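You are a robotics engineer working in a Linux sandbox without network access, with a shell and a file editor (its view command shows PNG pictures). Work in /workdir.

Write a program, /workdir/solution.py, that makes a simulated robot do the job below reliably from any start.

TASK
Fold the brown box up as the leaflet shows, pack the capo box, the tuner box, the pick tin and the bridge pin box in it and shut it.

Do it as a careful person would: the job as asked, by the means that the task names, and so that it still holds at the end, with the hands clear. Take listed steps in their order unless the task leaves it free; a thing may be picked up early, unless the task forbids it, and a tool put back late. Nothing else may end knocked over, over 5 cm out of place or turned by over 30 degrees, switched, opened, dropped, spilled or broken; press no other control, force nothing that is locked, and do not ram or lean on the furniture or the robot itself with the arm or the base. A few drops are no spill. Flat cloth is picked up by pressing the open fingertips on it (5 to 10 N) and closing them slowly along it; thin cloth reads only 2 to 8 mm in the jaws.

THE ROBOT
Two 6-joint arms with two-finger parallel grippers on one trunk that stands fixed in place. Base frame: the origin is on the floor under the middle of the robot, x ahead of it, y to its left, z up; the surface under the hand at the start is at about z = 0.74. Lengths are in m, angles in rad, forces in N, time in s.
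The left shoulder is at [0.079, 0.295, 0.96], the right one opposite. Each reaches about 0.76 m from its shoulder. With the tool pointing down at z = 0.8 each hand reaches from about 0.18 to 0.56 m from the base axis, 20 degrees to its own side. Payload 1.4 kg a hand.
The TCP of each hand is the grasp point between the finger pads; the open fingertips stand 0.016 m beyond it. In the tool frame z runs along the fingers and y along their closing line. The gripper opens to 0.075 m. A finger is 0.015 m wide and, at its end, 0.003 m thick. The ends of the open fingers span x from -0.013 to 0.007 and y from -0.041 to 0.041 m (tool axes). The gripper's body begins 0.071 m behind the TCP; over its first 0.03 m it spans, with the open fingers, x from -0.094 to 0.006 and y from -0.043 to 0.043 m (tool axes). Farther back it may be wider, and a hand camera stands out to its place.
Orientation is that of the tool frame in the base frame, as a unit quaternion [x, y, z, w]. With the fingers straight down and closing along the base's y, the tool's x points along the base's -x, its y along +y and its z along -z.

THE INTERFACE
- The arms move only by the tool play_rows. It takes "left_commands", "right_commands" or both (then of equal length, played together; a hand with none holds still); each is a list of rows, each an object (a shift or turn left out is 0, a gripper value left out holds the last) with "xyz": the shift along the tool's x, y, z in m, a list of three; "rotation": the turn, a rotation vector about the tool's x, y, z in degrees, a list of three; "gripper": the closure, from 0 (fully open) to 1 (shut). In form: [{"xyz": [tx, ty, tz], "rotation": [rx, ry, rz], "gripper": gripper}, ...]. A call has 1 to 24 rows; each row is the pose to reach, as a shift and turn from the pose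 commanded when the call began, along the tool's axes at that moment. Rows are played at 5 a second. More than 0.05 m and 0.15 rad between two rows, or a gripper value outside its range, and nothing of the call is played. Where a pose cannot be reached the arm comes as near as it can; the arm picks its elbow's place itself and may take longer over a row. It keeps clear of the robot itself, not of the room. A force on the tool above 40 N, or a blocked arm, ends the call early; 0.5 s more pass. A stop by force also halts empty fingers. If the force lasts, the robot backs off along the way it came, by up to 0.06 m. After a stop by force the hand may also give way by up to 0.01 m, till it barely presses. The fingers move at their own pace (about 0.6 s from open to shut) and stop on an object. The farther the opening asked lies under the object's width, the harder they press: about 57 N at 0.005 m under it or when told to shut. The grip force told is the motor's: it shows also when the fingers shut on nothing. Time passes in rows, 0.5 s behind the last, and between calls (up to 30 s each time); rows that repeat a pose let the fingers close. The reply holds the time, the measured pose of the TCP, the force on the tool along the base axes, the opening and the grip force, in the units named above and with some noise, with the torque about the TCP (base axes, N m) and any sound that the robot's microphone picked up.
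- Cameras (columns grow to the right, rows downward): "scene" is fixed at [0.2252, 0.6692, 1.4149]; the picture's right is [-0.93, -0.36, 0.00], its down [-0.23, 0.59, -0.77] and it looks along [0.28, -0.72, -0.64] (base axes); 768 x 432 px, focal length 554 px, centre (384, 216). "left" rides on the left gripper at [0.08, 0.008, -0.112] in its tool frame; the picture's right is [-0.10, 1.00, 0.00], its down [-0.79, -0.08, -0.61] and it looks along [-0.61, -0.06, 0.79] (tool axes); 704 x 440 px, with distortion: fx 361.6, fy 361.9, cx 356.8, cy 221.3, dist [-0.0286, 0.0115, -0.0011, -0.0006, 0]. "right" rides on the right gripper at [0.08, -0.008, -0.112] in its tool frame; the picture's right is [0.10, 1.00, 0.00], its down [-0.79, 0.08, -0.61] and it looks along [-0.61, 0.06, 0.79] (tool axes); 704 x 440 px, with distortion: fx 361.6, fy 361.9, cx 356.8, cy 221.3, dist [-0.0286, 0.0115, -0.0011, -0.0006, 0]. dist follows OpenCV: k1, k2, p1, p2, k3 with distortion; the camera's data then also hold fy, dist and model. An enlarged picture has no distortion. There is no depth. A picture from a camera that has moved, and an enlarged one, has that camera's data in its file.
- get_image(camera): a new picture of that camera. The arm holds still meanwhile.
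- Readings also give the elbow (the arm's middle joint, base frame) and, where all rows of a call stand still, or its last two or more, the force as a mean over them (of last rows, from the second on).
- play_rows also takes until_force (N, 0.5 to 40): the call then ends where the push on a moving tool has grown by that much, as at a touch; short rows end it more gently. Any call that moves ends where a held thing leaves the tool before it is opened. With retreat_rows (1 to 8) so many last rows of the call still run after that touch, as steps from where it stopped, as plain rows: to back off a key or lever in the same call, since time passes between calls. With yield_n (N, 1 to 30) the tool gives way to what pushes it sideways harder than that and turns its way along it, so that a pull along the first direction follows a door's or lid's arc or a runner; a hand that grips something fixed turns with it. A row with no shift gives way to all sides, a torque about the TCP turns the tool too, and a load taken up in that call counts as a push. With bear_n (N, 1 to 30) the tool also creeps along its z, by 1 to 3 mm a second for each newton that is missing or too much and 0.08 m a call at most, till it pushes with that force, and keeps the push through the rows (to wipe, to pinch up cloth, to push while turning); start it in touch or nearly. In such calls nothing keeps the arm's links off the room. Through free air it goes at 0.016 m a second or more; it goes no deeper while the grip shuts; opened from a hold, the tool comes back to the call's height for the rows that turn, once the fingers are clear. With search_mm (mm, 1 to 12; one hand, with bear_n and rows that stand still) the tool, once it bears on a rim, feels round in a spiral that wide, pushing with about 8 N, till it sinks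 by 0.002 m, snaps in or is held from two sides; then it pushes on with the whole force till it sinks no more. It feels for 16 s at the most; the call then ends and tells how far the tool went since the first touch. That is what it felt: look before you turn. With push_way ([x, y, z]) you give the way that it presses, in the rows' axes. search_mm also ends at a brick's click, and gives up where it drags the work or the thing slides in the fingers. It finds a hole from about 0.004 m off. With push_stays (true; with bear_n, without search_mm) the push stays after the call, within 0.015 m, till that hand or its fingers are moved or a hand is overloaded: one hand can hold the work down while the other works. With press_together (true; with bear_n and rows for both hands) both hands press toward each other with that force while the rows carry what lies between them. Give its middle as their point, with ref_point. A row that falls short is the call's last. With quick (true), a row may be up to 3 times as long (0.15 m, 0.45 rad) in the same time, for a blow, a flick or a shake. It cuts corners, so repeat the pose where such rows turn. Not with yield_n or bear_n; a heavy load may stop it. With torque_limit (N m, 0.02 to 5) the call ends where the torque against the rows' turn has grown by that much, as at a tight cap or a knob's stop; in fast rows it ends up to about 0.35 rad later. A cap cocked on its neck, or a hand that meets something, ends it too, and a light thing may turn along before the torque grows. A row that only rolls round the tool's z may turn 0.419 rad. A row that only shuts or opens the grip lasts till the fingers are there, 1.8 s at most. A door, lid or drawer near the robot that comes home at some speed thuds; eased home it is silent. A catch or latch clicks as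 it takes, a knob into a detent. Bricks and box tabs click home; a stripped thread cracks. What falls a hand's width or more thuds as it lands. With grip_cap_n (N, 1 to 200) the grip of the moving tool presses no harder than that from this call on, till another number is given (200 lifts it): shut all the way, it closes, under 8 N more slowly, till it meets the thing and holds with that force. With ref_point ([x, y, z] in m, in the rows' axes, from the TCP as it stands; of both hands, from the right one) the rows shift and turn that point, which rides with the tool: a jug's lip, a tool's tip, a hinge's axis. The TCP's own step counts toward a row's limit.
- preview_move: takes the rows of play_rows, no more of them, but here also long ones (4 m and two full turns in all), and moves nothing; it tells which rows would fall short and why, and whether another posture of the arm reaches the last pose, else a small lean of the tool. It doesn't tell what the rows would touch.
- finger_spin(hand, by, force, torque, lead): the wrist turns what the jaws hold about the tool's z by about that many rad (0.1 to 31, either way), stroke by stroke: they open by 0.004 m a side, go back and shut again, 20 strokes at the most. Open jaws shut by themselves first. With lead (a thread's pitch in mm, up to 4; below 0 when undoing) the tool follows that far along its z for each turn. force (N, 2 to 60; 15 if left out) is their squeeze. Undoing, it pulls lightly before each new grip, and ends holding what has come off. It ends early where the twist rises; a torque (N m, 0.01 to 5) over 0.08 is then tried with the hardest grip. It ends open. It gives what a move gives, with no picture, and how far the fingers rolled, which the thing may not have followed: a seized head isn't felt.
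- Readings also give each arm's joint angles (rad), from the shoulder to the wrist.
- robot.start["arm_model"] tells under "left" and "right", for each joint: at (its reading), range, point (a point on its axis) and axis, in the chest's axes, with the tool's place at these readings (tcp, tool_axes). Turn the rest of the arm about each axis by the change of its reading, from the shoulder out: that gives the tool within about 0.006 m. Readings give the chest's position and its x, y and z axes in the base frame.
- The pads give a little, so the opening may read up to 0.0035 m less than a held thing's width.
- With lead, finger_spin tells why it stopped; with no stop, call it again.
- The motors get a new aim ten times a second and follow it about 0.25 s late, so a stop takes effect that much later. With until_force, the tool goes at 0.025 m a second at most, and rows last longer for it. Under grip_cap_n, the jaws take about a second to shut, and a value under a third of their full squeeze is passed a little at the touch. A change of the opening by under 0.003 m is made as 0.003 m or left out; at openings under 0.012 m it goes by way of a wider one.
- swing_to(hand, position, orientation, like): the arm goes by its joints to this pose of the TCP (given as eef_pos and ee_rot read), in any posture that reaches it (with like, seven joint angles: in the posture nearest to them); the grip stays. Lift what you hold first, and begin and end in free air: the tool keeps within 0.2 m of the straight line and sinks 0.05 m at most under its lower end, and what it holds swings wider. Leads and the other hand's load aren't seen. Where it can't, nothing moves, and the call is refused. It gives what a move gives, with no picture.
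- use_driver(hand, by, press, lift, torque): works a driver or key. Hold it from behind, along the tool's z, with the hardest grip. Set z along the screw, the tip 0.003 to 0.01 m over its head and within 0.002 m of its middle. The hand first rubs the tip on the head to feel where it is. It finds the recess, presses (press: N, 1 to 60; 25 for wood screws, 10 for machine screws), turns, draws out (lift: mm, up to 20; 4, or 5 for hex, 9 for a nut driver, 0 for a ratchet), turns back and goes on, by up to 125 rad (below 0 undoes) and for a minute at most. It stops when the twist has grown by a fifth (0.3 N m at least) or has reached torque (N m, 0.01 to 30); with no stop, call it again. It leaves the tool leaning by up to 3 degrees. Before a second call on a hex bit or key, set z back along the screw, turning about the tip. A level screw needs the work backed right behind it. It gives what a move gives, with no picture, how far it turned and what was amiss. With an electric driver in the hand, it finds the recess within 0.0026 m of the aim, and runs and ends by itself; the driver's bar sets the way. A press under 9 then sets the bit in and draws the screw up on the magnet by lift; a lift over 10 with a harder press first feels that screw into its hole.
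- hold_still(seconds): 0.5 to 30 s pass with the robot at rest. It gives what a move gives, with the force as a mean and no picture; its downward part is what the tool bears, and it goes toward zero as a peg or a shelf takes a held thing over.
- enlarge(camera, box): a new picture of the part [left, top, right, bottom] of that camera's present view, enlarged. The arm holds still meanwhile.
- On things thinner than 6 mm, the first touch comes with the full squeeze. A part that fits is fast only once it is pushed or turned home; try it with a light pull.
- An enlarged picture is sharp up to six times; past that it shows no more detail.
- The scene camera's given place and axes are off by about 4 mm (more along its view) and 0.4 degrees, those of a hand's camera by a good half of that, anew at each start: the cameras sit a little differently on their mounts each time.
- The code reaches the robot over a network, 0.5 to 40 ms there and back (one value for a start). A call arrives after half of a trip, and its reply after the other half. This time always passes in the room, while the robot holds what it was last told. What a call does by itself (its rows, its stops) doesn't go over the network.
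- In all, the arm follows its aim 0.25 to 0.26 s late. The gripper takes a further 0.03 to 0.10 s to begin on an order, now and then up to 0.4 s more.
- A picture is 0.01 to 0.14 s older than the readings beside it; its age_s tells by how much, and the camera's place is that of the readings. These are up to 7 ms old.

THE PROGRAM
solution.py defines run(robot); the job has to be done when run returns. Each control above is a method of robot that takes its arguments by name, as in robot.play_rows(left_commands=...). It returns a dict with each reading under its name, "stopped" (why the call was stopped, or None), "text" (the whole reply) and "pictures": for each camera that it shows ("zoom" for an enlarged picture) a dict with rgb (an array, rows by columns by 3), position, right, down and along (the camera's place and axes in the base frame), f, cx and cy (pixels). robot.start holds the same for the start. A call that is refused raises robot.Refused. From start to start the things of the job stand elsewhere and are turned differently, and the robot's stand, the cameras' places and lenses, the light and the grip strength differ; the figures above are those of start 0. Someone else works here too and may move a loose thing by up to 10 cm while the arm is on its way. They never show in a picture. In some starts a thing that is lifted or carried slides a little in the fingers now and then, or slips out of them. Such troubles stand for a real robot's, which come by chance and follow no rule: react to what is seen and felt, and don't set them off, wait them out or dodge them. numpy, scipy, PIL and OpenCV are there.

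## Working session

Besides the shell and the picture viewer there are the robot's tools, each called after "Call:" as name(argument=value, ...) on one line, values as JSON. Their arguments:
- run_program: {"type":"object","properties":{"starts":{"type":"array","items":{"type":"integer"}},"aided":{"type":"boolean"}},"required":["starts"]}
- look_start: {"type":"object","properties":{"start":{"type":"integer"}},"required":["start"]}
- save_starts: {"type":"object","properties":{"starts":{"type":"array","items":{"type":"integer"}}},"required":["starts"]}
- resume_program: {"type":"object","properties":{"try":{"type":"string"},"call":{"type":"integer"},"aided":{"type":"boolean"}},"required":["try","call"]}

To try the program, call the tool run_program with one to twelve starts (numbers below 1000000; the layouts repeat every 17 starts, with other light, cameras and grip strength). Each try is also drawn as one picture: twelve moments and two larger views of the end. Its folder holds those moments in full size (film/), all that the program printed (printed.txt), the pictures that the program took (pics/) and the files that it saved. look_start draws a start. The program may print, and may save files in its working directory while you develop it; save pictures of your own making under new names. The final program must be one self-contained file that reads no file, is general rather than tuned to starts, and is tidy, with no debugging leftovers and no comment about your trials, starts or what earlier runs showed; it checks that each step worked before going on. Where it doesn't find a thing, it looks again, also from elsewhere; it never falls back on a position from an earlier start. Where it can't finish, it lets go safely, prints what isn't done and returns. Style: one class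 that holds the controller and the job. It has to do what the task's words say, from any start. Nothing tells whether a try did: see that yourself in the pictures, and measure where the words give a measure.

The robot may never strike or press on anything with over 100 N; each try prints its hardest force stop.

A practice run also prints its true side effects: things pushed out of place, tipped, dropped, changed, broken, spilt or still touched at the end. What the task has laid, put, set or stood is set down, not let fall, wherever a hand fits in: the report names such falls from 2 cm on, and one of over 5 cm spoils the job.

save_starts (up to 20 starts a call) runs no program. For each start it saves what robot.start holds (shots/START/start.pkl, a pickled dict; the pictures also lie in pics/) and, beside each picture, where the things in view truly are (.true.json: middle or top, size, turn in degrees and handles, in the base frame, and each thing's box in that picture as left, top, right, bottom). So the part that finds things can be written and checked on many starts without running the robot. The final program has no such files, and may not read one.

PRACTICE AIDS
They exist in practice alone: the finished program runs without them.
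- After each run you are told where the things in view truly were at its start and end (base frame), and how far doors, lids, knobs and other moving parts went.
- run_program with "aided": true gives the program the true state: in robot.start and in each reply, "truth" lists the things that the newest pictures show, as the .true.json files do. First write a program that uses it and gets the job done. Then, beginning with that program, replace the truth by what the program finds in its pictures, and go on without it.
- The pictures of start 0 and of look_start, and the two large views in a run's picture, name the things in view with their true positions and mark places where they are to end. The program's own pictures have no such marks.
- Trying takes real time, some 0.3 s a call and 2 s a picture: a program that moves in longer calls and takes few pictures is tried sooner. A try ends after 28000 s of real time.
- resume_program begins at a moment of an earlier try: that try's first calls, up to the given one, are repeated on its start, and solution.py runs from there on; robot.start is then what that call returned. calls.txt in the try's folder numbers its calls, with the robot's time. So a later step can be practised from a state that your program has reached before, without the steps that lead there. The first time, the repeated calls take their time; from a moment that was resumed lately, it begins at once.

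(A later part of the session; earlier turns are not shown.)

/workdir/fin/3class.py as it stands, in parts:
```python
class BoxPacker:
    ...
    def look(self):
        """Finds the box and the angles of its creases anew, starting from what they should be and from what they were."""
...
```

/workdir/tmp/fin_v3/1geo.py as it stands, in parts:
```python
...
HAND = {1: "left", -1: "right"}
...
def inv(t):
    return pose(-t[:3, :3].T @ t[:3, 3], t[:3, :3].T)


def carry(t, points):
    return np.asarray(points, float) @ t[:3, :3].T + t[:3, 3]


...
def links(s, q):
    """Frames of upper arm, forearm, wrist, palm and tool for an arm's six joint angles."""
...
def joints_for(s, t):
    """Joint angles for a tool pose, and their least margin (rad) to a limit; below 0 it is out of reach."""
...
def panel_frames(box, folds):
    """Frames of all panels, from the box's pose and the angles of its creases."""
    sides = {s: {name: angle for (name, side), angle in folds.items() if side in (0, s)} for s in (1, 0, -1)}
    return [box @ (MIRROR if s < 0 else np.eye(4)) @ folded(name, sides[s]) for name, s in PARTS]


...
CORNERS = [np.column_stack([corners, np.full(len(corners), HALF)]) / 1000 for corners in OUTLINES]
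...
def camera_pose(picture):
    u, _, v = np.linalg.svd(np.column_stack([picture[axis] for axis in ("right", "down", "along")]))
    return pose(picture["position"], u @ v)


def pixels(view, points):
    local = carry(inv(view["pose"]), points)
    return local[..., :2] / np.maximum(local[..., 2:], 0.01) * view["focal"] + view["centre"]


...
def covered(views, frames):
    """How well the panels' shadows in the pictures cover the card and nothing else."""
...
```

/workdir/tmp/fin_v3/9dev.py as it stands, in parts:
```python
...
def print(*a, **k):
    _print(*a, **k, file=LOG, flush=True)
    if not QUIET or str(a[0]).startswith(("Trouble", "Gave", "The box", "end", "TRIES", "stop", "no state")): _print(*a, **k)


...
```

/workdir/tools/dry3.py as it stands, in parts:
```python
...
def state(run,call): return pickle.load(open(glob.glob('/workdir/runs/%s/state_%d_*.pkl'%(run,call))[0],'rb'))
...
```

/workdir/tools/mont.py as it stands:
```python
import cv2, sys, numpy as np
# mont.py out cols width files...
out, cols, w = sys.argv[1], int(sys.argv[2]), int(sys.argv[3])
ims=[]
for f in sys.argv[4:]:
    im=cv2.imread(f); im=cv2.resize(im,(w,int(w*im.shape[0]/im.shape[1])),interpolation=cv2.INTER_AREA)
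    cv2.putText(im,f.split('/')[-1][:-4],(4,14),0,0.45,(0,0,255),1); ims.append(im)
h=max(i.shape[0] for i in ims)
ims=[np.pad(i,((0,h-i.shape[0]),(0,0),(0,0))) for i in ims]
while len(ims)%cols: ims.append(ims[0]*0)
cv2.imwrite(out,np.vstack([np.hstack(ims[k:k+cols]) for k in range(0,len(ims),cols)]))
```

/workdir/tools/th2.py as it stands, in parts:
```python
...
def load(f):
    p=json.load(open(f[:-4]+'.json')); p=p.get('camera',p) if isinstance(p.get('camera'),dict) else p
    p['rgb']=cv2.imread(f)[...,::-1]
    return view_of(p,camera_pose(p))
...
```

```bash
cd /workdir && cat fin/9dev.py; cat tools/dry4.py; cat /tmp/t.py
```

```text
# ================================================================================ development wrapper
import glob, pickle, time as _time, traceback
QUIET = False
exec(open("/workdir/fin/opts.py").read())
NAMES = {"left side": ("side", 1), "right side": ("side", -1), "left front ear": ("fear", 1), "right front ear": ("fear", -1),
         "left back ear": ("bear", 1), "right back ear": ("bear", -1), "front wall": ("front", 0), "wall top": ("top", 0),
         "inner wall": ("inner", 0), "back wall": ("back", 0), "lid": ("lid", 0), "left lid wing": ("wing", 1), "right lid wing": ("wing", -1),
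         "lid flap": ("tuck", 0)}


LOG, _print = open("log.txt", "w"), print


def print(*a, **k):
    _print(*a, **k, file=LOG, flush=True)
    if not QUIET or str(a[0]).startswith(("Trouble", "Gave", "The box", "end", "TRIES", "stop", "no state")): _print(*a, **k)


def short(c):
    return {1: "L", -1: "R", 0: ""}[c[1]] + c[0]


class Dev(BoxPacker):
    calls, trace, truths, troubles = 0, False, {}, ()

    def call(self, control, **arguments):
        self.calls += 1
        reply = super().call(control, **arguments)
        for line in reply["text"].split("\n"):
            if "heard" in line or "short by" in line and control != "preview_move": print("   >> call %d t=%.1f" % (self.calls, reply["time"]), line[:150])
        if reply["stopped"]: print("   >> call %d t=%.1f stopped:" % (self.calls, reply["time"]), reply["stopped"][:110])
        return reply

    def truth(self):
        out = {}
        for t in self.last.get("truth") or []:
            n = t["name"]
            if n == "brown box": out["box"] = np.array([*t["centre"], (t["yaw"] + 90 + 90) % 180 - 90, t["tilt"]])
            elif n.startswith("brown box") and "now" in t: out[NAMES.get(n[10:], (n[10:], 0))] = t["now"]
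            elif n in THINGS: out[n] = np.array([*t["centre"], t["yaw"], t["tilt"]])
        return out

    def state(self, label=""):
        T = self.truth()
        b = T.get("box")
        print(label, "c%d t=%.0f" % (self.calls, self.last["time"]), "" if b is None else "box %.0f %.0f z%.0f yaw %.0f tilt %.0f" % (*(1000 * b[:3]), *b[3:]),
              " ".join("%s=%.0f" % (short(c), T[c]) for c in T if isinstance(c, tuple) and abs(T[c]) > 1.5 and (not WATCH or c[0] in WATCH)))

    def tell(self, s):
        t = self.local(s, self.tool(s))
        return "%s tip %s err %s gap %.1f" % (HAND[s][0], (carry(t, TIP) * 1000).round(0), ((carry(t, TIP) - carry(self.here(s), TIP)) * 1000).round(0), self.opening(s))

    def move(self, s, mine, others=(), **options):
        super().move(s, mine, others, **options)
        if self.trace:
            line = traceback.extract_stack()[-2]
            self.state("  %s:%d" % (line.name, line.lineno))
            print("        ", self.tell(1), "|", self.tell(-1))
            if SNAP and line.name != "travel": self.zoom()

    def zoom(self, w=300):
        c = self.scene
        d = carry(self.box, (0.02, 0, 0.03)) - c["position"]; z = d @ c["along"]
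        x, y = c["cx"] + c["f"] * (d @ c["right"]) / z, c["cy"] + c["f"] * (d @ c["down"]) / z
        x, y = np.clip(x, w / 2, 768 - w / 2), np.clip(y, w * .28, 432 - w * .28)
        self.calls += 1
        self.robot.enlarge(camera="scene", box=[int(x - w / 2), int(y - w * .28), int(x + w / 2), int(y + w * .28)])

    def calibrate(self):
        t0 = _time.process_time()
        super().calibrate()
        print("calibrated t=%.0f cpu %.1f" % (self.last["time"], _time.process_time() - t0), "box", (place_of(self.box) * (1000, 1000, 1)).round(1))
        for s in HAND:
            e = self.errors[s]
            print("  ", HAND[s], np.degrees(e[:6]).round(1), (1000 * e[6:9]).round(1), np.degrees(e[9:12]).round(2), (1000 * e[12:]).round(1))

    def look(self):
        keep = {k: v for k, v in vars(self).items() if k not in ("robot", "views", "last", "trace")}
        keep["last"] = {k: v for k, v in self.last.items() if k != "pictures"}
        pickle.dump(keep, open("state_%d_%.2f.pkl" % (self.calls, self.last["time"]), "wb"))
        resume, t0 = self.calls, _time.process_time()
        super().look()
        T = self.truth()
        text = " ".join("%s=%.0f%s" % (short(c), self.folds[c], "(%.0f)" % T[c] if c in T and abs(T[c] - self.folds[c]) > 3 else "")
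                        for c in CREASES if abs(self.folds[c]) > 3 or abs(T.get(c, 0)) > 3)
        p = place_of(self.box) * (1000, 1000, 1)
        off = "" if "box" not in T else " off %.0f %.0f %.0f" % tuple(p - T["box"][[0, 1, 3]] * (1000, 1000, 1))
        text = " ".join("%s=%.0f%s" % (short(c), self.folds[c], "(%.0f)" % T[c] if c in T and abs(T[c] - self.folds[c]) > 2 else "")
                        for c in CREASES if (c[0] in self.worked and max(abs(self.folds[c]), abs(T.get(c, 0))) > 3) or abs(T.get(c, self.folds[c]) - self.folds[c]) > 10)
        print("  look[%d] t=%.0f box %.0f %.0f %.0f%s %s" % (resume, self.last["time"], *p, off, text))

    def find(self, name):
        s, view = super().find(name)
        T, p = self.truth().get(name), self.things[name]
        print("   found", HAND[s], (place_of(p[0]) * (1000, 1000, 1)).round(0), p[1], "true", None if T is None else (T * (1000, 1000, 1000, 1, 1)).round(0))
        return s, view

    def plan(self, s, name, views):
        c = self.calls
        result = super().plan(s, name, views)
        hold, width, slot = result or (None,) * 3
        print("   previews", self.calls - c)
        if hold is not None: print("   plan", "width", width, "tool z", hold[:3, 2].round(2), "slot", (place_of(inv(self.box) @ slot) * (1000, 1000, 1)).round(0), "z %.0f" % (1000 * (slot[2, 3] - TABLE)))
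        return result

    def inspect(self, s):
        super().inspect(s)
        T = self.truth()
        for name in THINGS:
            if name in self.things or name in T:
                est = (place_of(inv(self.box) @ self.things[name][0]) * (1000, 1000, 1)).round(0) if name in self.things else None
                true = None
                if name in T and "box" in T:
                    true = np.r_[1000 * carry(inv(lying(*T["box"][[0, 1, 3]])), T[name][:3]), (T[name][3] - T["box"][3]) % 180, T[name][4]].round(0)
                if self.packed(name) or (true is not None and abs(true[1]) < 90): print("   inspect", name, est, self.packed(name), "true", true)

    def attempt(self, name, step, *arguments):
        if any(name.startswith(k) and max(1, self.tries.count(name)) >= (STOP[k] if isinstance(STOP, dict) else STOP_AT) for k in STOP): raise SystemExit("stop before " + name)
        print("== %s %s" % (name, "" if not arguments or isinstance(arguments[0], str) else "%+.0f" % arguments[0]))
        self.trace = any(name.startswith(t) for t in TRACE)
        result = super().attempt(name, step, *arguments)
        if not result: self.troubles += (name,)
        self.trace = False
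        return result

    def run(self):
        if self.robot.start["time"] < 0.5:
            self.scene = {k: v for k, v in self.robot.start["pictures"]["scene"].items() if k != "rgb"}
            return super().run()
        try:
            self.work()
            print("The box is folded, packed and shut.")
        except RuntimeError as trouble:
            print("Gave up:", trouble)


def run(robot):
    np.set_printoptions(suppress=True, linewidth=200)
    if robot.start["time"] < 0.5:
        packer = Dev(robot)
    else:
        for f in sorted(glob.glob("/workdir/runs/*/state_[0-9]*_*.pkl"), reverse=True):
            if abs(float(f.split("_")[-1][:-4]) - robot.start["time"]) > 1.5: continue
            keep = pickle.load(open(f, "rb"))
            if np.allclose(keep["last"]["left_joint angles"], robot.start["left_joint angles"], atol=0.012) and np.allclose(keep["last"]["right_joint angles"], robot.start["right_joint angles"], atol=0.012):
                print("state", f[14:]); break
        else:
            for camera in ("left", "right", "scene"): robot.get_image(camera=camera)
            robot.enlarge(camera="scene", box=[250, 0, 650, 225])
            return print("no state for", robot.start["text"][:1500])
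        packer = Dev.__new__(Dev)
        vars(packer).update(keep, robot=robot, views=[])
        packer.last = {**keep["last"], **robot.start}
        vars(packer).pop("trace", None)
        if isinstance(packer.tries, dict): packer.tries, packer.lifted = [k for k, v in packer.tries.items() for _ in range(v)], {}
        if "seen" not in keep:
            older = [g for g in glob.glob(f.rsplit("/", 1)[0] + "/state_*") if int(g.split("_")[-2]) < int(f.split("_")[-2])]
            packer.seen = np.array(list((pickle.load(open(max(older, key=lambda g: int(g.split("_")[-2])), "rb")) if older else keep)["folds"].values()))
        if "stages" not in keep: packer.stages, packer.worked = ["tray_steps", "lid_steps", "packing_steps", "shutting_steps"], {c[0] for c in packer.worked}
    try:
        exec(PATCH, {**globals(), "packer": packer, "robot": robot})
        packer.run()
    except SystemExit as e:
        print(e)
    packer.state("end")
    print("TRIES", {k: packer.tries.count(k) for k in packer.tries if packer.tries.count(k) > 1}, "troubles", packer.troubles)
    LOG.close()
# offline packing plans for all layouts
import sys; sys.path.insert(0,'/workdir/tools')
from dry3 import *
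from lay import layout
class Dry4(Dry3):
    def reaches(s,h,path):
        for t in s.way(h,path[0])+path[1:]:
            t=s.aim(h,moved(s.placed(h,t),u=-10,z=-10),np.zeros(6))
            p=carry(t,np.vstack([finger_points(50)[::3],BODY]))
            if np.maximum(p[:,0]-0.166,p[:,2]-0.875).min()<0: return False
        return True
def sim(box,places,verbose=True):
    d=Dry4(box=box); d.clicks=2
    for h in HAND: d.expect(h,side=88,fear=88,bear=88,wing=90)
    d.expect(front=89,top=82,inner=97,back=43,lid=47,tuck=50); d.tries=[]; out=[]; ok=True
    for name in THINGS:
        d.things[name]=lying(*places[name]),THINGS[name][0]; text=name.split()[0]+':'
        for k in range(8):
            d.tries.append(name); s=1 if carry(inv(d.box),d.things[name][0][:3,3])[1]>0 else -1
            d.goal[s]=d.placed(s,d.lookout(s)); plan=d.plan(s,name,[])
            if plan:
                hold,width,slot=plan; t=d.things[name][0]
                text+='w%d t%.0f (%d,%d,%d) way%d/%d'%(width,np.degrees(np.arccos(-hold[2,2])),*np.round(1000*(inv(d.box)@slot)[:3,3]),d.in_the_way(t@hold,OPEN),d.in_the_way(slot@hold,width+5))
                d.things[name]=slot,THINGS[name][0]; break
            before=d.things[name][0]; d.reset(); d.draw_near(s,name); text+='D(%.2f) '%d.w['reach'][0]
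            d.things[name]=blend(before,d.things[name][0],0.78),THINGS[name][0]
        else: text+='FAIL'; ok=False
        out.append(text)
    return ok,out
if __name__=='__main__':
    for k in range(17):
        L=layout(k); places={n:(*L[n]['centre'][:2],L[n]['yaw']) for n in THINGS}
        print(k,' | '.join(sim((float(sys.argv[1]),np.clip(LAY[k][1],-.03,.03),0),places)[1]),flush=True)
import sys; sys.path.insert(0,'/workdir/tools')
from dry4 import *
np.set_printoptions(suppress=True,precision=2)
def lidpoints(d):
    return np.vstack([carry(F,r[0]) for F,r,p in zip(panel_frames(d.box,d.folds),RIMS,PARTS) if p[0] in('lid','wing','tuck')])
def gapto(d,s,t,gap):
    P=lidpoints(d); (ab,r)=shell(s,joints_for(s,t)[0],gap); a,b=ab[:,0],ab[:,1]; u=b-a
    k=np.clip(((P[:,None]-a)*u).sum(-1)/(u*u).sum(-1),0,1); D=np.linalg.norm(P[:,None]-a-k[...,None]*u,axis=-1)-r
    i,j=np.unravel_index(D.argmin(),D.shape); return int(1000*D[i,j]),int(j),(1000*carry(inv(d.box),P[i])).round().tolist()
for run,c,name,p,tilt,flip in (('118_start38',362,'pick tin',(.510,.211,71),15,-90),('118_start45',339,'pick tin',(.565,.180,12),20,-90),('118_start45',311,'tuner box',(.561,-.169,-2),20,90)):
    d=Dry4(state(run,c)); d.tries=[name]; d.things[name]=lying(*p),THINGS[name][0]; s=1 if p[1]>0 else -1
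    hold,width,slot=d.plan(s,name,[]); take,put=d.local(s,d.things[name][0]@hold),d.local(s,slot@hold)
    print(run,name,(d.things[name][0]@hold)[:3,2],place_of(inv(d.box)@slot),put[:3,0])
    for t in [drawn_back(take,70),take,*d.route(s,take,put),put,drawn_back(put,25),moved(drawn_back(put,25),z=70)]: print('   ',(1000*t[:3,3]).round(),t[:3,0],gapto(d,s,d.placed(s,t),width))
    d.goal[s]=d.placed(s,moved(drawn_back(put,25),z=70))
    for t in d.way(s,at((0, 30, 135), lean(0, 8, 90))): print('  >',(1000*t[:3,3]).round(),t[:3,0],gapto(d,s,d.placed(s,t),75))
```

Call:
resume_program(try="118_start46", call=379, aided=true)

```text
start 46: the program ran to its end; ended at 673 s after 32 calls; force stops 0; side effects: none; picture: runs/127_start46/film.png
truly, at the start (base frame, m): brown box middle [0.356, -0.105, 0.741], turned -104.0 degrees; capo box middle [0.281, 0.127, 0.749], turned 48.0 degrees; brown box inside top [0.357, -0.106, 0.743], turned -104.0 degrees; tuner box middle [0.546, -0.325, 0.749], turned -154.0 degrees; pick tin middle [0.37, 0.141, 0.748], turned 20.0 degrees; bridge pin box middle [0.361, -0.372, 0.748], turned -145.0 degrees; brown box left front ear middle [0.292, 0.024, 0.741], turned to -0.0 degrees (shut 90.0, open 0.0); brown box wall top middle [0.242, -0.076, 0.741], turned to -0.0 degrees (shut 90.0, open 0.0); brown box left side middle [0.383, 0.0, 0.741], turned to 0.0 degrees (shut 90.0, open 0.0); brown box front wall middle [0.267, -0.082, 0.741], turned to -0.0 degrees (shut 90.0, open 0.0); brown box inner wall middle [0.217, -0.07, 0.741], turned to 0.0 degrees (shut 90.0, open 0.0); brown box right side middle [0.328, -0.211, 0.741], turned to 0.0 degrees (shut 90.0, open 0.0); brown box right front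 ear middle [0.237, -0.187, 0.741], turned to -0.0 degrees (shut 90.0, open 0.0); brown box right back ear middle [0.417, -0.234, 0.741], turned to 0.0 degrees (shut 90.0, open 0.0); brown box left back ear middle [0.471, -0.023, 0.741], turned to 0.0 degrees (shut 90.0, open 0.0); brown box back wall middle [0.445, -0.128, 0.741], turned to -0.0 degrees (shut 90.0, open 0.0)
truly, at the end (base frame, m): brown box middle [0.396, -0.044, 0.741], turned -93.0 degrees; brown box right lid wing middle [0.396, -0.126, 0.768], turned to 90.8 degrees (shut 90.0, open 0.0); brown box right side middle [0.391, -0.131, 0.764], turned to 89.8 degrees (shut 90.0, open 0.0); brown box left lid wing middle [0.406, 0.038, 0.768], turned to 87.8 degrees (shut 90.0, open 0.0); brown box left side middle [0.401, 0.042, 0.764], turned to 90.5 degrees (shut 90.0, open 0.0); brown box right front ear middle [0.327, -0.098, 0.764], turned to 89.6 degrees (shut 90.0, open 0.0); brown box left front ear middle [0.334, 0.017, 0.764], turned to 89.6 degrees (shut 90.0, open 0.0); brown box wall top middle [0.33, -0.04, 0.787], turned to 84.1 degrees (shut 90.0, open 0.0); brown box lid middle [0.403, -0.045, 0.785], turned to 93.8 degrees (shut 90.0, open 0.0); brown box lid flap middle [0.339, -0.041, 0.766], turned to 85.8 degrees (shut 90.0, open 0.0); brown box inner wall middle [0.334, -0.041, 0.765], turned to 94.9 degrees (shut 90.0, open 0.0); brown box front wall middle [0.327, -0.04, 0.764], turned to 89.4 degrees (shut 90.0, open 0.0); brown box back wall middle [0.466, -0.048, 0.764], turned to 87.2 degrees (shut 90.0, open 0.0); power plug middle [0.41, -0.441, 0.746], turned -90.0 degrees; fretboard oil bottle middle [0.562, 0.307, 0.779], turned -90.0 degrees; wax pot middle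 [0.487, 0.357, 0.765], turned -90.0 degrees
truly, parts that move: brown box left front ear turns from 90 (shut) to 0 (open) degrees: -0 at the start, -0 to 90 on the way, 89.6 at the end; brown box wall top turns from 90 (shut) to 0 (open) degrees: -0 at the start, -0 to 84.5 on the way, 84.1 at the end; brown box left side turns from 90 (shut) to 0 (open) degrees: 0 at the start, 0 to 90.6 on the way, 90.5 at the end; brown box front wall turns from 90 (shut) to 0 (open) degrees: -0 at the start, -0 to 90.5 on the way, 89.4 at the end; brown box inner wall turns from 90 (shut) to 0 (open) degrees: 0 at the start, 0 to 94.9 on the way, 94.9 at the end; brown box right side turns from 90 (shut) to 0 (open) degrees: 0 at the start, 0 to 89.9 on the way, 89.8 at the end; brown box right front ear turns from 90 (shut) to 0 (open) degrees: -0 at the start, -0 to 90 on the way, 89.6 at the end; brown box right back ear turns from 90 (shut) to 0 (open) degrees: 0 at the start, 0 to 89.4 on the way, 89.4 at the end
The box is folded, packed and shut.
end c411 t=673 box 396 -44 z741 yaw -3 tilt 0 lid=94
TRIES {} troubles ()
```

Call:
resume_program(try="118_start45", call=393, aided=true)

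```text
start 45: the program ran to its end; ended at 698 s after 33 calls; force stops 0; side effects: none; picture: runs/128_start45/film.png
truly, at the start (base frame, m): brown box middle [0.366, -0.052, 0.741], turned -80.0 degrees; capo box middle [0.281, 0.149, 0.749], turned 98.0 degrees; brown box inside top [0.367, -0.051, 0.743], turned -80.0 degrees; tuner box middle [0.563, -0.176, 0.749], turned 177.0 degrees; pick tin middle [0.574, 0.168, 0.748], turned 11.0 degrees; bridge pin box middle [0.342, -0.324, 0.748], turned 126.0 degrees; brown box left side middle [0.347, 0.056, 0.741], turned to 0.0 degrees (shut 90.0, open 0.0); brown box left front ear middle [0.254, 0.039, 0.741], turned to -0.0 degrees (shut 90.0, open 0.0); brown box left back ear middle [0.437, 0.071, 0.741], turned to 0.0 degrees (shut 90.0, open 0.0); brown box right front ear middle [0.292, -0.175, 0.741], turned to -0.0 degrees (shut 90.0, open 0.0); brown box right side middle [0.385, -0.159, 0.741], turned to 0.0 degrees (shut 90.0, open 0.0); brown box front wall middle [0.275, -0.067, 0.741], turned to -0.0 degrees (shut 90.0, open 0.0); brown box wall top middle [0.25, -0.072, 0.741], turned to -0.0 degrees (shut 90.0, open 0.0); brown box back wall middle [0.456, -0.036, 0.741], turned to -0.0 degrees (shut 90.0, open 0.0); brown box inner wall middle [0.225, -0.076, 0.741], turned to 0.0 degrees (shut 90.0, open 0.0); brown box right back ear middle [0.474, -0.143, 0.741], turned to 0.0 degrees (shut 90.0, open 0.0)
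truly, at the end (base frame, m): brown box middle [0.396, -0.035, 0.741], turned -91.0 degrees; brown box inside top [0.398, -0.035, 0.743], turned -91.0 degrees; brown box right lid wing middle [0.399, -0.117, 0.771], turned to 89.0 degrees (shut 90.0, open 0.0); brown box right side middle [0.394, -0.122, 0.764], turned to 89.4 degrees (shut 90.0, open 0.0); brown box left lid wing middle [0.402, 0.046, 0.771], turned to 92.2 degrees (shut 90.0, open 0.0); brown box left side middle [0.398, 0.052, 0.764], turned to 89.7 degrees (shut 90.0, open 0.0); brown box right front ear middle [0.329, -0.092, 0.764], turned to 89.6 degrees (shut 90.0, open 0.0); brown box left front ear middle [0.331, 0.024, 0.764], turned to 89.6 degrees (shut 90.0, open 0.0); brown box wall top middle [0.33, -0.034, 0.787], turned to 83.7 degrees (shut 90.0, open 0.0); brown box lid middle [0.403, -0.035, 0.788], turned to 91.7 degrees (shut 90.0, open 0.0); brown box lid flap middle [0.338, -0.034, 0.771], turned to 87.6 degrees (shut 90.0, open 0.0); brown box inner wall middle [0.334, -0.034, 0.765], turned to 95.4 degrees (shut 90.0, open 0.0); brown box front wall middle [0.327, -0.034, 0.764], turned to 89.4 degrees (shut 90.0, open 0.0); brown box back wall middle [0.466, -0.036, 0.764], turned to 87.1 degrees (shut 90.0, open 0.0); fret brush middle [0.442, 0.317, 0.76], turned -6.0 degrees; power plug middle [0.36, -0.391, 0.746], turned -90.0 degrees
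truly, parts that move: brown box left side turns from 90 (shut) to 0 (open) degrees: 0 at the start, 0 to 89.7 on the way, 89.7 at the end; brown box left front ear turns from 90 (shut) to 0 (open) degrees: -0 at the start, -0 to 90 on the way, 89.6 at the end; brown box left back ear turns from 90 (shut) to 0 (open) degrees: 0 at the start, 0 to 90.5 on the way, 89.4 at the end; brown box right front ear turns from 90 (shut) to 0 (open) degrees: -0 at the start, -0 to 90 on the way, 89.6 at the end; brown box right side turns from 90 (shut) to 0 (open) degrees: 0 at the start, 0 to 89.5 on the way, 89.4 at the end; brown box front wall turns from 90 (shut) to 0 (open) degrees: -0 at the start, -0 to 90.5 on the way, 89.4 at the end; brown box wall top turns from 90 (shut) to 0 (open) degrees: -0 at the start, -0 to 84.4 on the way, 83.7 at the end; brown box back wall turns from 90 (shut) to 0 (open) degrees: -0 at the start, -0 to 90.6 on the way, 87.1 at the end
stop before shutting the lid
end c426 t=698 box 396 -35 z741 yaw -1 tilt 0 lid=92 tuck=88
TRIES {'shutting the lid': 2} troubles ()
```

```bash
cd /workdir && cat tools/show.sh; sh tools/show.sh 128_start45 | tail -40; ls runs/128_start45/pics
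```

```text
#!/bin/sh
# show.sh RUNDIR: compact trace
awk '/^ +l tip/{sub(/^ +/,""); gsub(/\. /," "); gsub(/\.\]/,"]"); gsub(/ +/," "); gsub(/ gap [0-9.]+/,""); print p " || " $0; p=""; next} /^  [a-z_]+:[0-9]+ /{sub(/ c[0-9]+ t=[0-9]+/,""); sub(/ z741/,""); sub(/ tilt 0/,""); p=$0; next} {print}' /workdir/runs/$1/log.txt | cut -c1-200
state 123_start45/state_393_653.50.pkl
  look[393] t=656 box 398 -25 1 off -3 7 1 inner=110(95)
== shutting the lid +1
  travel:761 box 401 -32 yaw 0 lid=39 tuck=50 || l tip [176 131 72] err [ 0 2 -1] | r tip [-95 -32 99] err [-1 -4 2]
  shut:1230 box 401 -32 yaw 0 lid=39 tuck=50 back=32 || l tip [176 23 67] err [-5 -7 5] | r tip [-78 -22 33] err [-4 6 -3]
  shut:1232 box 401 -32 yaw 0 lid=52 back=62 || l tip [85 40 70] err [10 -4 0] | r tip [-74 -28 37] err [0 0 1]
  shut:1234 box 399 -36 yaw -3 lid=48 back=71 || l tip [76 11 68] err [ 3 -1 4] | r tip [-74 -28 37] err [-0 0 1]
  shut:1234 box 399 -36 yaw -3 lid=49 back=91 tuck=50 || l tip [55 12 65] err [-1 -2 0] | r tip [-73 -28 37] err [1 0 1]
  shut:1234 box 398 -36 yaw -3 lid=60 tuck=50 back=91 || l tip [44 15 61] err [-1 -4 3] | r tip [-73 -28 37] err [1 0 0]
  shut:1235 box 398 -36 yaw -2 tuck=59 lid=63 back=90 || l tip [45 17 59] err [-1 -2 1] | r tip [-99 -25 65] err [ 5 -3 -1]
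  guide_tuck:1250 box 398 -36 yaw -2 tuck=65 lid=66 back=88 || l tip [45 17 58] err [ 0 -2 -0] | r tip [-87 -26 69] err [-1 -4 2]
  guide_tuck:1250 box 397 -36 yaw -2 tuck=79 lid=66 back=87 || l tip [46 18 58] err [ 1 -1 -0] | r tip [-76 -23 61] err [-4 -1 -5]
  guide_tuck:1250 box 397 -36 yaw -2 tuck=97 lid=65 back=86 || l tip [46 18 59] err [ 0 -0 1] | r tip [-60 -21 58] err [ 2 1 -6]
  guide_tuck:1250 box 397 -36 yaw -2 tuck=100 lid=65 back=87 || l tip [44 18 60] err [ 0 -2 4] | r tip [-58 -20 56] err [-3 2 -6]
  guide_tuck:1250 box 397 -36 yaw -2 tuck=105 lid=73 back=85 || l tip [42 20 58] err [ 1 -2 4] | r tip [-55 -21 56] err [ 0 1 -1]
  guide_tuck:1250 box 397 -36 yaw -2 tuck=103 lid=79 back=86 || l tip [39 22 52] err [ 0 -1 2] | r tip [-57 -23 55] err [-1 -1 2]
  guide_tuck:1254 box 397 -36 yaw -2 lid=81 back=86 tuck=92 || l tip [39 23 52] err [ 1 -0 1] | r tip [-89 -26 101] err [ 2 -4 -2]
  shut:1238 box 396 -35 yaw -1 tuck=88 lid=91 back=87 || l tip [38 24 69] err [-1 0 -2] | r tip [-44 -2 54] err [-1 -2 2]
  shut:1240 box 396 -35 yaw -1 tuck=88 lid=92 back=87 || l tip [38 24 69] err [-1 0 -1] | r tip [-44 -2 54] err [-1 -2 1]
  shut:1241 box 396 -35 yaw -1 lid=92 tuck=88 || l tip [ 36 53 114] err [-3 -1 -6] | r tip [-41 -1 101] err [ 2 -1 0]
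  look[423] t=698 box 394 -28 -0 off -2 7 1 back=89 lid=35(92) tuck=42(88) Lwing=96(92) Rwing=97(89)
stop before shutting the lid
end c426 t=698 box 396 -35 z741 yaw -1 tilt 0 lid=92 tuck=88
TRIES {'shutting the lid': 2} troubles ()
441_right.json
441_right.png
443_left.json
443_left.png
444_right.json
444_right.png
474_left.json
474_left.png
475_right.json
475_right.png
```

```bash
cd /workdir && python3 tools/mont.py tmp/m.png 2 700 runs/128_start45/pics/474_left.png runs/128_start45/pics/475_right.png; cat tools/th2.py; cat tools/dry3.py
```

```text
import sys,json,glob,numpy as np,cv2
G={}; exec(''.join(open('/workdir/fin/%s.py'%f).read() for f in ('1geo',)),G); globals().update(G)
def load(f):
    p=json.load(open(f[:-4]+'.json')); p=p.get('camera',p) if isinstance(p.get('camera'),dict) else p
    p['rgb']=cv2.imread(f)[...,::-1]
    return view_of(p,camera_pose(p))
if __name__=='__main__':
  for f in sys.argv[1:]:
    v=load(f); out=[]
    for n in THINGS:
        m,p,s=find_thing(v,n); out.append('%-28s'%('-' if p is None else '%.1f (%.0f %.0f %.0f)%s'%(m,*(place_of(p)*(1000,1000,1)),'' if s[1]>30 else 'S')))
    print(f.split('/')[-1][:-4].ljust(10),np.round(v['white'],2),*out)
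# dry run from a saved state, with the true commands (aim): least clearance per line
import sys, pickle, glob, numpy as np
sys.path.insert(0,'/workdir/tools')
from dry2 import *
class Dry3(Dry):
    def __init__(s,keep=None,box=None):
        super().__init__(box or (0.38,0,0)); s.lines={}
        if keep:
            for k in ('box','folds','errors','things','clicks','table_edge'): setattr(s,k,keep[k])
            for h in HAND: s.goal[h]=s.placed(h,s.lookout(h)); s.now[h]=s.goal[h]
    aim=BoxPacker.aim
    def note(s,k,v,*info):
        super().note(k,v,*info)
        if k in('arms','plate'): s.lines[k,s.line]=min(v,s.lines.get((k,s.line),9))
    def tight(s,arms=0.02,plate=0.006): return ' '.join('%s@%s=%.0f'%(k,l,1000*v) for (k,l),v in s.lines.items() if v<dict(arms=arms,plate=plate)[k])
def state(run,call): return pickle.load(open(glob.glob('/workdir/runs/%s/state_%d_*.pkl'%(run,call))[0],'rb'))
if __name__=='__main__':
    d=Dry3(state(sys.argv[1],int(sys.argv[2]))); getattr(d,sys.argv[3])(int(sys.argv[4])); print(d.tight())
```

View /workdir/tmp/m.png

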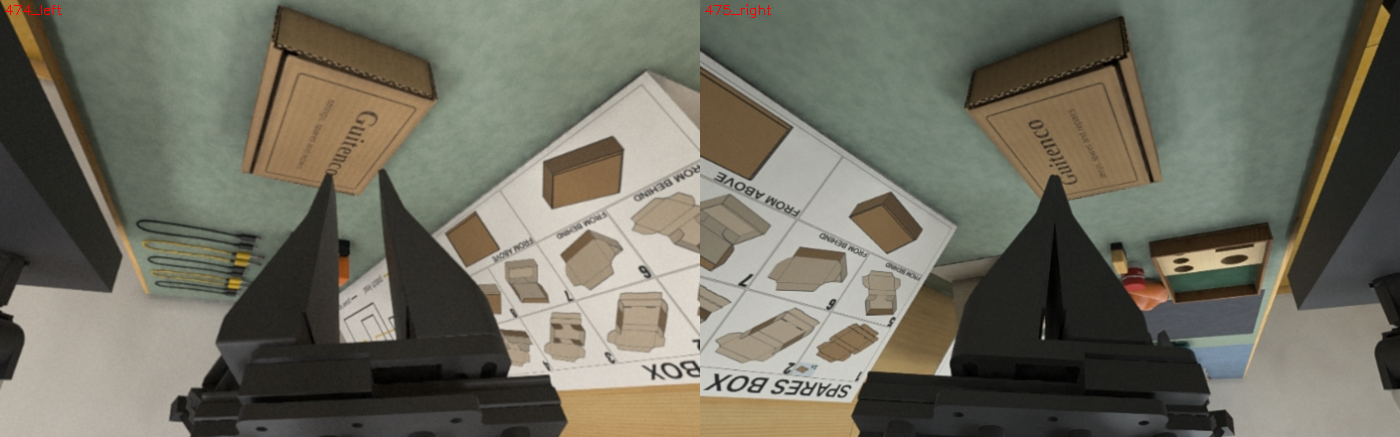

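```bash
cd /workdir && cat tools/dry2.py | head -40; cat runs/128_start45/pics/474_left.json | head -c 900; ls runs/128_start45; tail -12 runs/128_start45/calls.txt | cut -c1-200
```

```text
# kinematic dry run of the steps; import and call trial()
import sys, pickle, numpy as np
G={}; exec(''.join(open('/workdir/fin/%s.py'%f).read() for f in ('1geo','2poses','3class')),G); globals().update(G)
START=pickle.load(open('/workdir/shots/0/start.pkl','rb'))
LAY=[(.412,.05,6),(.463,.014,-9),(.346,.003,7),(.424,.08,10),(.331,.044,-7),(.425,.002,1),(.39,-.003,-8),(.432,.007,14),(.301,.048,-10),(.429,-.022,19),(.343,-.073,16),(.366,-.052,10),(.356,-.105,-14),(.42,-.018,-3),(.381,-.081,-5),(.355,-.131,13),(.365,-.007,-20)]
def apart(one, two):
    (a, ra), (b, rb) = one, two
    u, v, w = (a[:, 1] - a[:, 0])[:, None], (b[:, 1] - b[:, 0])[None], a[:, None, 0] - b[None, :, 0]
    uu, uv, vv, uw, vw = ((x * y).sum(-1) for x, y in ((u, u), (u, v), (v, v), (u, w), (v, w)))
    s = np.clip((uv * vw - vv * uw) / (uu * vv - uv * uv + 1e-14), 0, 1)
    t = np.clip((uv * s + vw) / vv, 0, 1)
    s = np.clip((uv * t - uw) / uu, 0, 1)
    return (np.linalg.norm(w + s[..., None] * u - t[..., None] * v, axis=-1) - ra[:, None] - rb).min()
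BODY=np.array([(x, y, z) for x in (-0.094, 0.006) for y in (-0.043, 0.043) for z in (-0.071, -0.1)] + [(x, y, -0.12 + z) for x in (0.066, 0.11) for y in (-0.02, 0.02) for z in (-0.02, 0.02)])
class Fake:
    Refused=KeyError
    start=START
class Dry(BoxPacker):
    def __init__(s,box):
        super().__init__(Fake()); s.box=lying(*box); s.t=0; s.tries=["x"]; s.reset(); s.intravel=False; s.now={}
        for h in HAND: s.goal[h]=s.placed(h,s.lookout(h)); s.now[h]=s.goal[h]; s.gap[h]=0
    def reset(s): s.w=dict(reach=(9,),j6=(9,),arms=(9,),plate=(9,),hit=(9,),low=(9,)); s.n=0
    def note(s,k,v,*info):
        if v<s.w[k][0]: s.w[k]=(v,s.line,*info)
    def joints(s,h): return joints_for(h,s.now[h])[0] if hasattr(s,'now') else super().joints(h)
    def aim(s,h,t,push,lead=0): return t
    def settle(s,*h): pass
    def holds(s,*a): pass
    def call(s,c,**k): s.t+=1.5
    def in_short_rows(s,r,g): return r,g
    def travel(s,*a):
        s.intravel=True; super().travel(*a); s.intravel=False
    def play(s,rows,gaps):
        f=sys._getframe()
        while f.f_code.co_name in('play','move','travel'): f=f.f_back
        s.line='%s:%d'%(f.f_code.co_name,f.f_lineno)
        n=len(next(iter(rows.values()))); s.t+=n/5+.5*np.ceil(n/24); fr=panel_frames(s.box,s.folds)
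        for k in range(0,n):
            for h in rows: s.now[h]=rows[h][k]
            if k%2 and k<n-1: continue
{"position": [0.3188, 0.2307, 1.0209], "right": [0.9272, 0.3743, 0.0088], "down": [0.164, -0.427, 0.8892], "along": [0.3367, -0.8232, -0.4573], "f": 361.6, "cx": 356.8, "cy": 221.3, "fy": 361.9, "dist": [-0.0286, 0.0115, -0.0011, -0.0006, 0], "model": "radial", "age_s": 0.032}calls.txt
film
film.png
log.txt
pics
printed.txt
solution.py
state_393_653.50.pkl
state_423_694.70.pkl
415 682.0 s play_rows
416 683.4 s play_rows
417 684.5 s play_rows
418 685.5 s play_rows
419 686.5 s play_rows
420 688.4 s play_rows
421 691.2 s play_rows
422 692.6 s play_rows
423 694.7 s play_rows
424 697.6 s play_rows
425 697.6 s get_image
426 697.7 s get_image
```

```bash
cd /workdir && cat > tools/relook.py <<'E'
# replay a look offline: relook(run, call, leftpic, rightpic)
import sys,json,glob,pickle,cv2,numpy as np
sys.path.insert(0,'/workdir/tools')
from dry3 import *
np.set_printoptions(suppress=True,precision=1,linewidth=200)
def pic(f):
    p=json.load(open(f[:-4]+'.json')); p['rgb']=cv2.imread(f)[...,::-1]; return p
class Re(BoxPacker):
    def __init__(s,keep,files,gaps=(0,0)):
        vars(s).update(keep); s.pics={HAND[h]:pic(f) for h,f in zip((1,-1),files)}; s.last=dict(s.last); s.n=0
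        for h,g in zip((1,-1),gaps):
            q=joints_for(h,camera_pose(s.pics[HAND[h]])@inv(s.mount[h]))[0]
            s.last[HAND[h]+'_joint angles']=np.insert(q,2,0); s.last[HAND[h]+'_finger_gap']=g/1000; s.command[h]=links(h,q)[-1]
    def travel(s,*a):
        s.n+=1
        if s.n>1: raise RuntimeError('second look')
    def call(s,c,camera=None): return {'pictures':s.pics}
def draw(r,views,folds,out,box=None):
    ims=[]
    for v in views:
        im=np.dstack([(v['card']+1)*127]*3).astype(np.uint8)
        for F,c in zip(panel_frames(r.box if box is None else box,folds),CORNERS): cv2.polylines(im,[pixels(v,carry(F,c)).astype(np.int32)],True,(0,0,255),1)
        ims.append(im)
    cv2.imwrite(out,np.hstack(ims))
E
cat > /tmp/a.py <<'E'
import sys; sys.path.insert(0,'/workdir/tools')
from relook import *
k=state('128_start45',423); P='/workdir/runs/128_start45/pics/'
r=Re(k,[P+'474_left.png',P+'475_right.png'],(40,0)); print({c:round(v) for c,v in r.folds.items()}, r.seen, r.worked); belief=dict(r.folds)
r.look(); print(np.array(list(r.folds.values())))
for lid in (20,35,45,60,70,80,91):
    f={**r.folds,('lid',0):lid}; print(lid,[round(covered([v],panel_frames(r.box,{**f,('tuck',0):t}))) for t in (42,88) for v in r.views])
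draw(r,r.views,r.folds,'/workdir/tmp/m.png')
E
python3 /tmp/a.py
```

```text
{('front', 0): 88, ('top', 0): 78, ('inner', 0): 110, ('back', 0): 89, ('lid', 0): 91, ('tuck', 0): 51, ('side', 1): 94, ('side', -1): 93, ('fear', 1): 87, ('fear', -1): 86, ('bear', 1): 85, ('bear', -1): 86, ('wing', 1): 94, ('wing', -1): 93} [ 87.6  77.6 110.2  32.5  39.   51.5  94.4  92.8  86.8  86.3  85.   86.4  94.2  92.9] ['back', 'lid', 'wing', 'tuck']
[ 87.5  76.4 111.3  88.2  92.   68.3  91.5  92.1  86.6  86.8  85.   86.4  93.9  92. ]
20 [4675, 4667, 4675, 4667]
35 [5733, 5271, 5722, 5105]
45 [5785, 4668, 5802, 4819]
60 [5482, 4542, 5704, 4769]
70 [5422, 4631, 5736, 4942]
80 [5405, 4761, 5815, 5143]
91 [5551, 4999, 5926, 5355]
```

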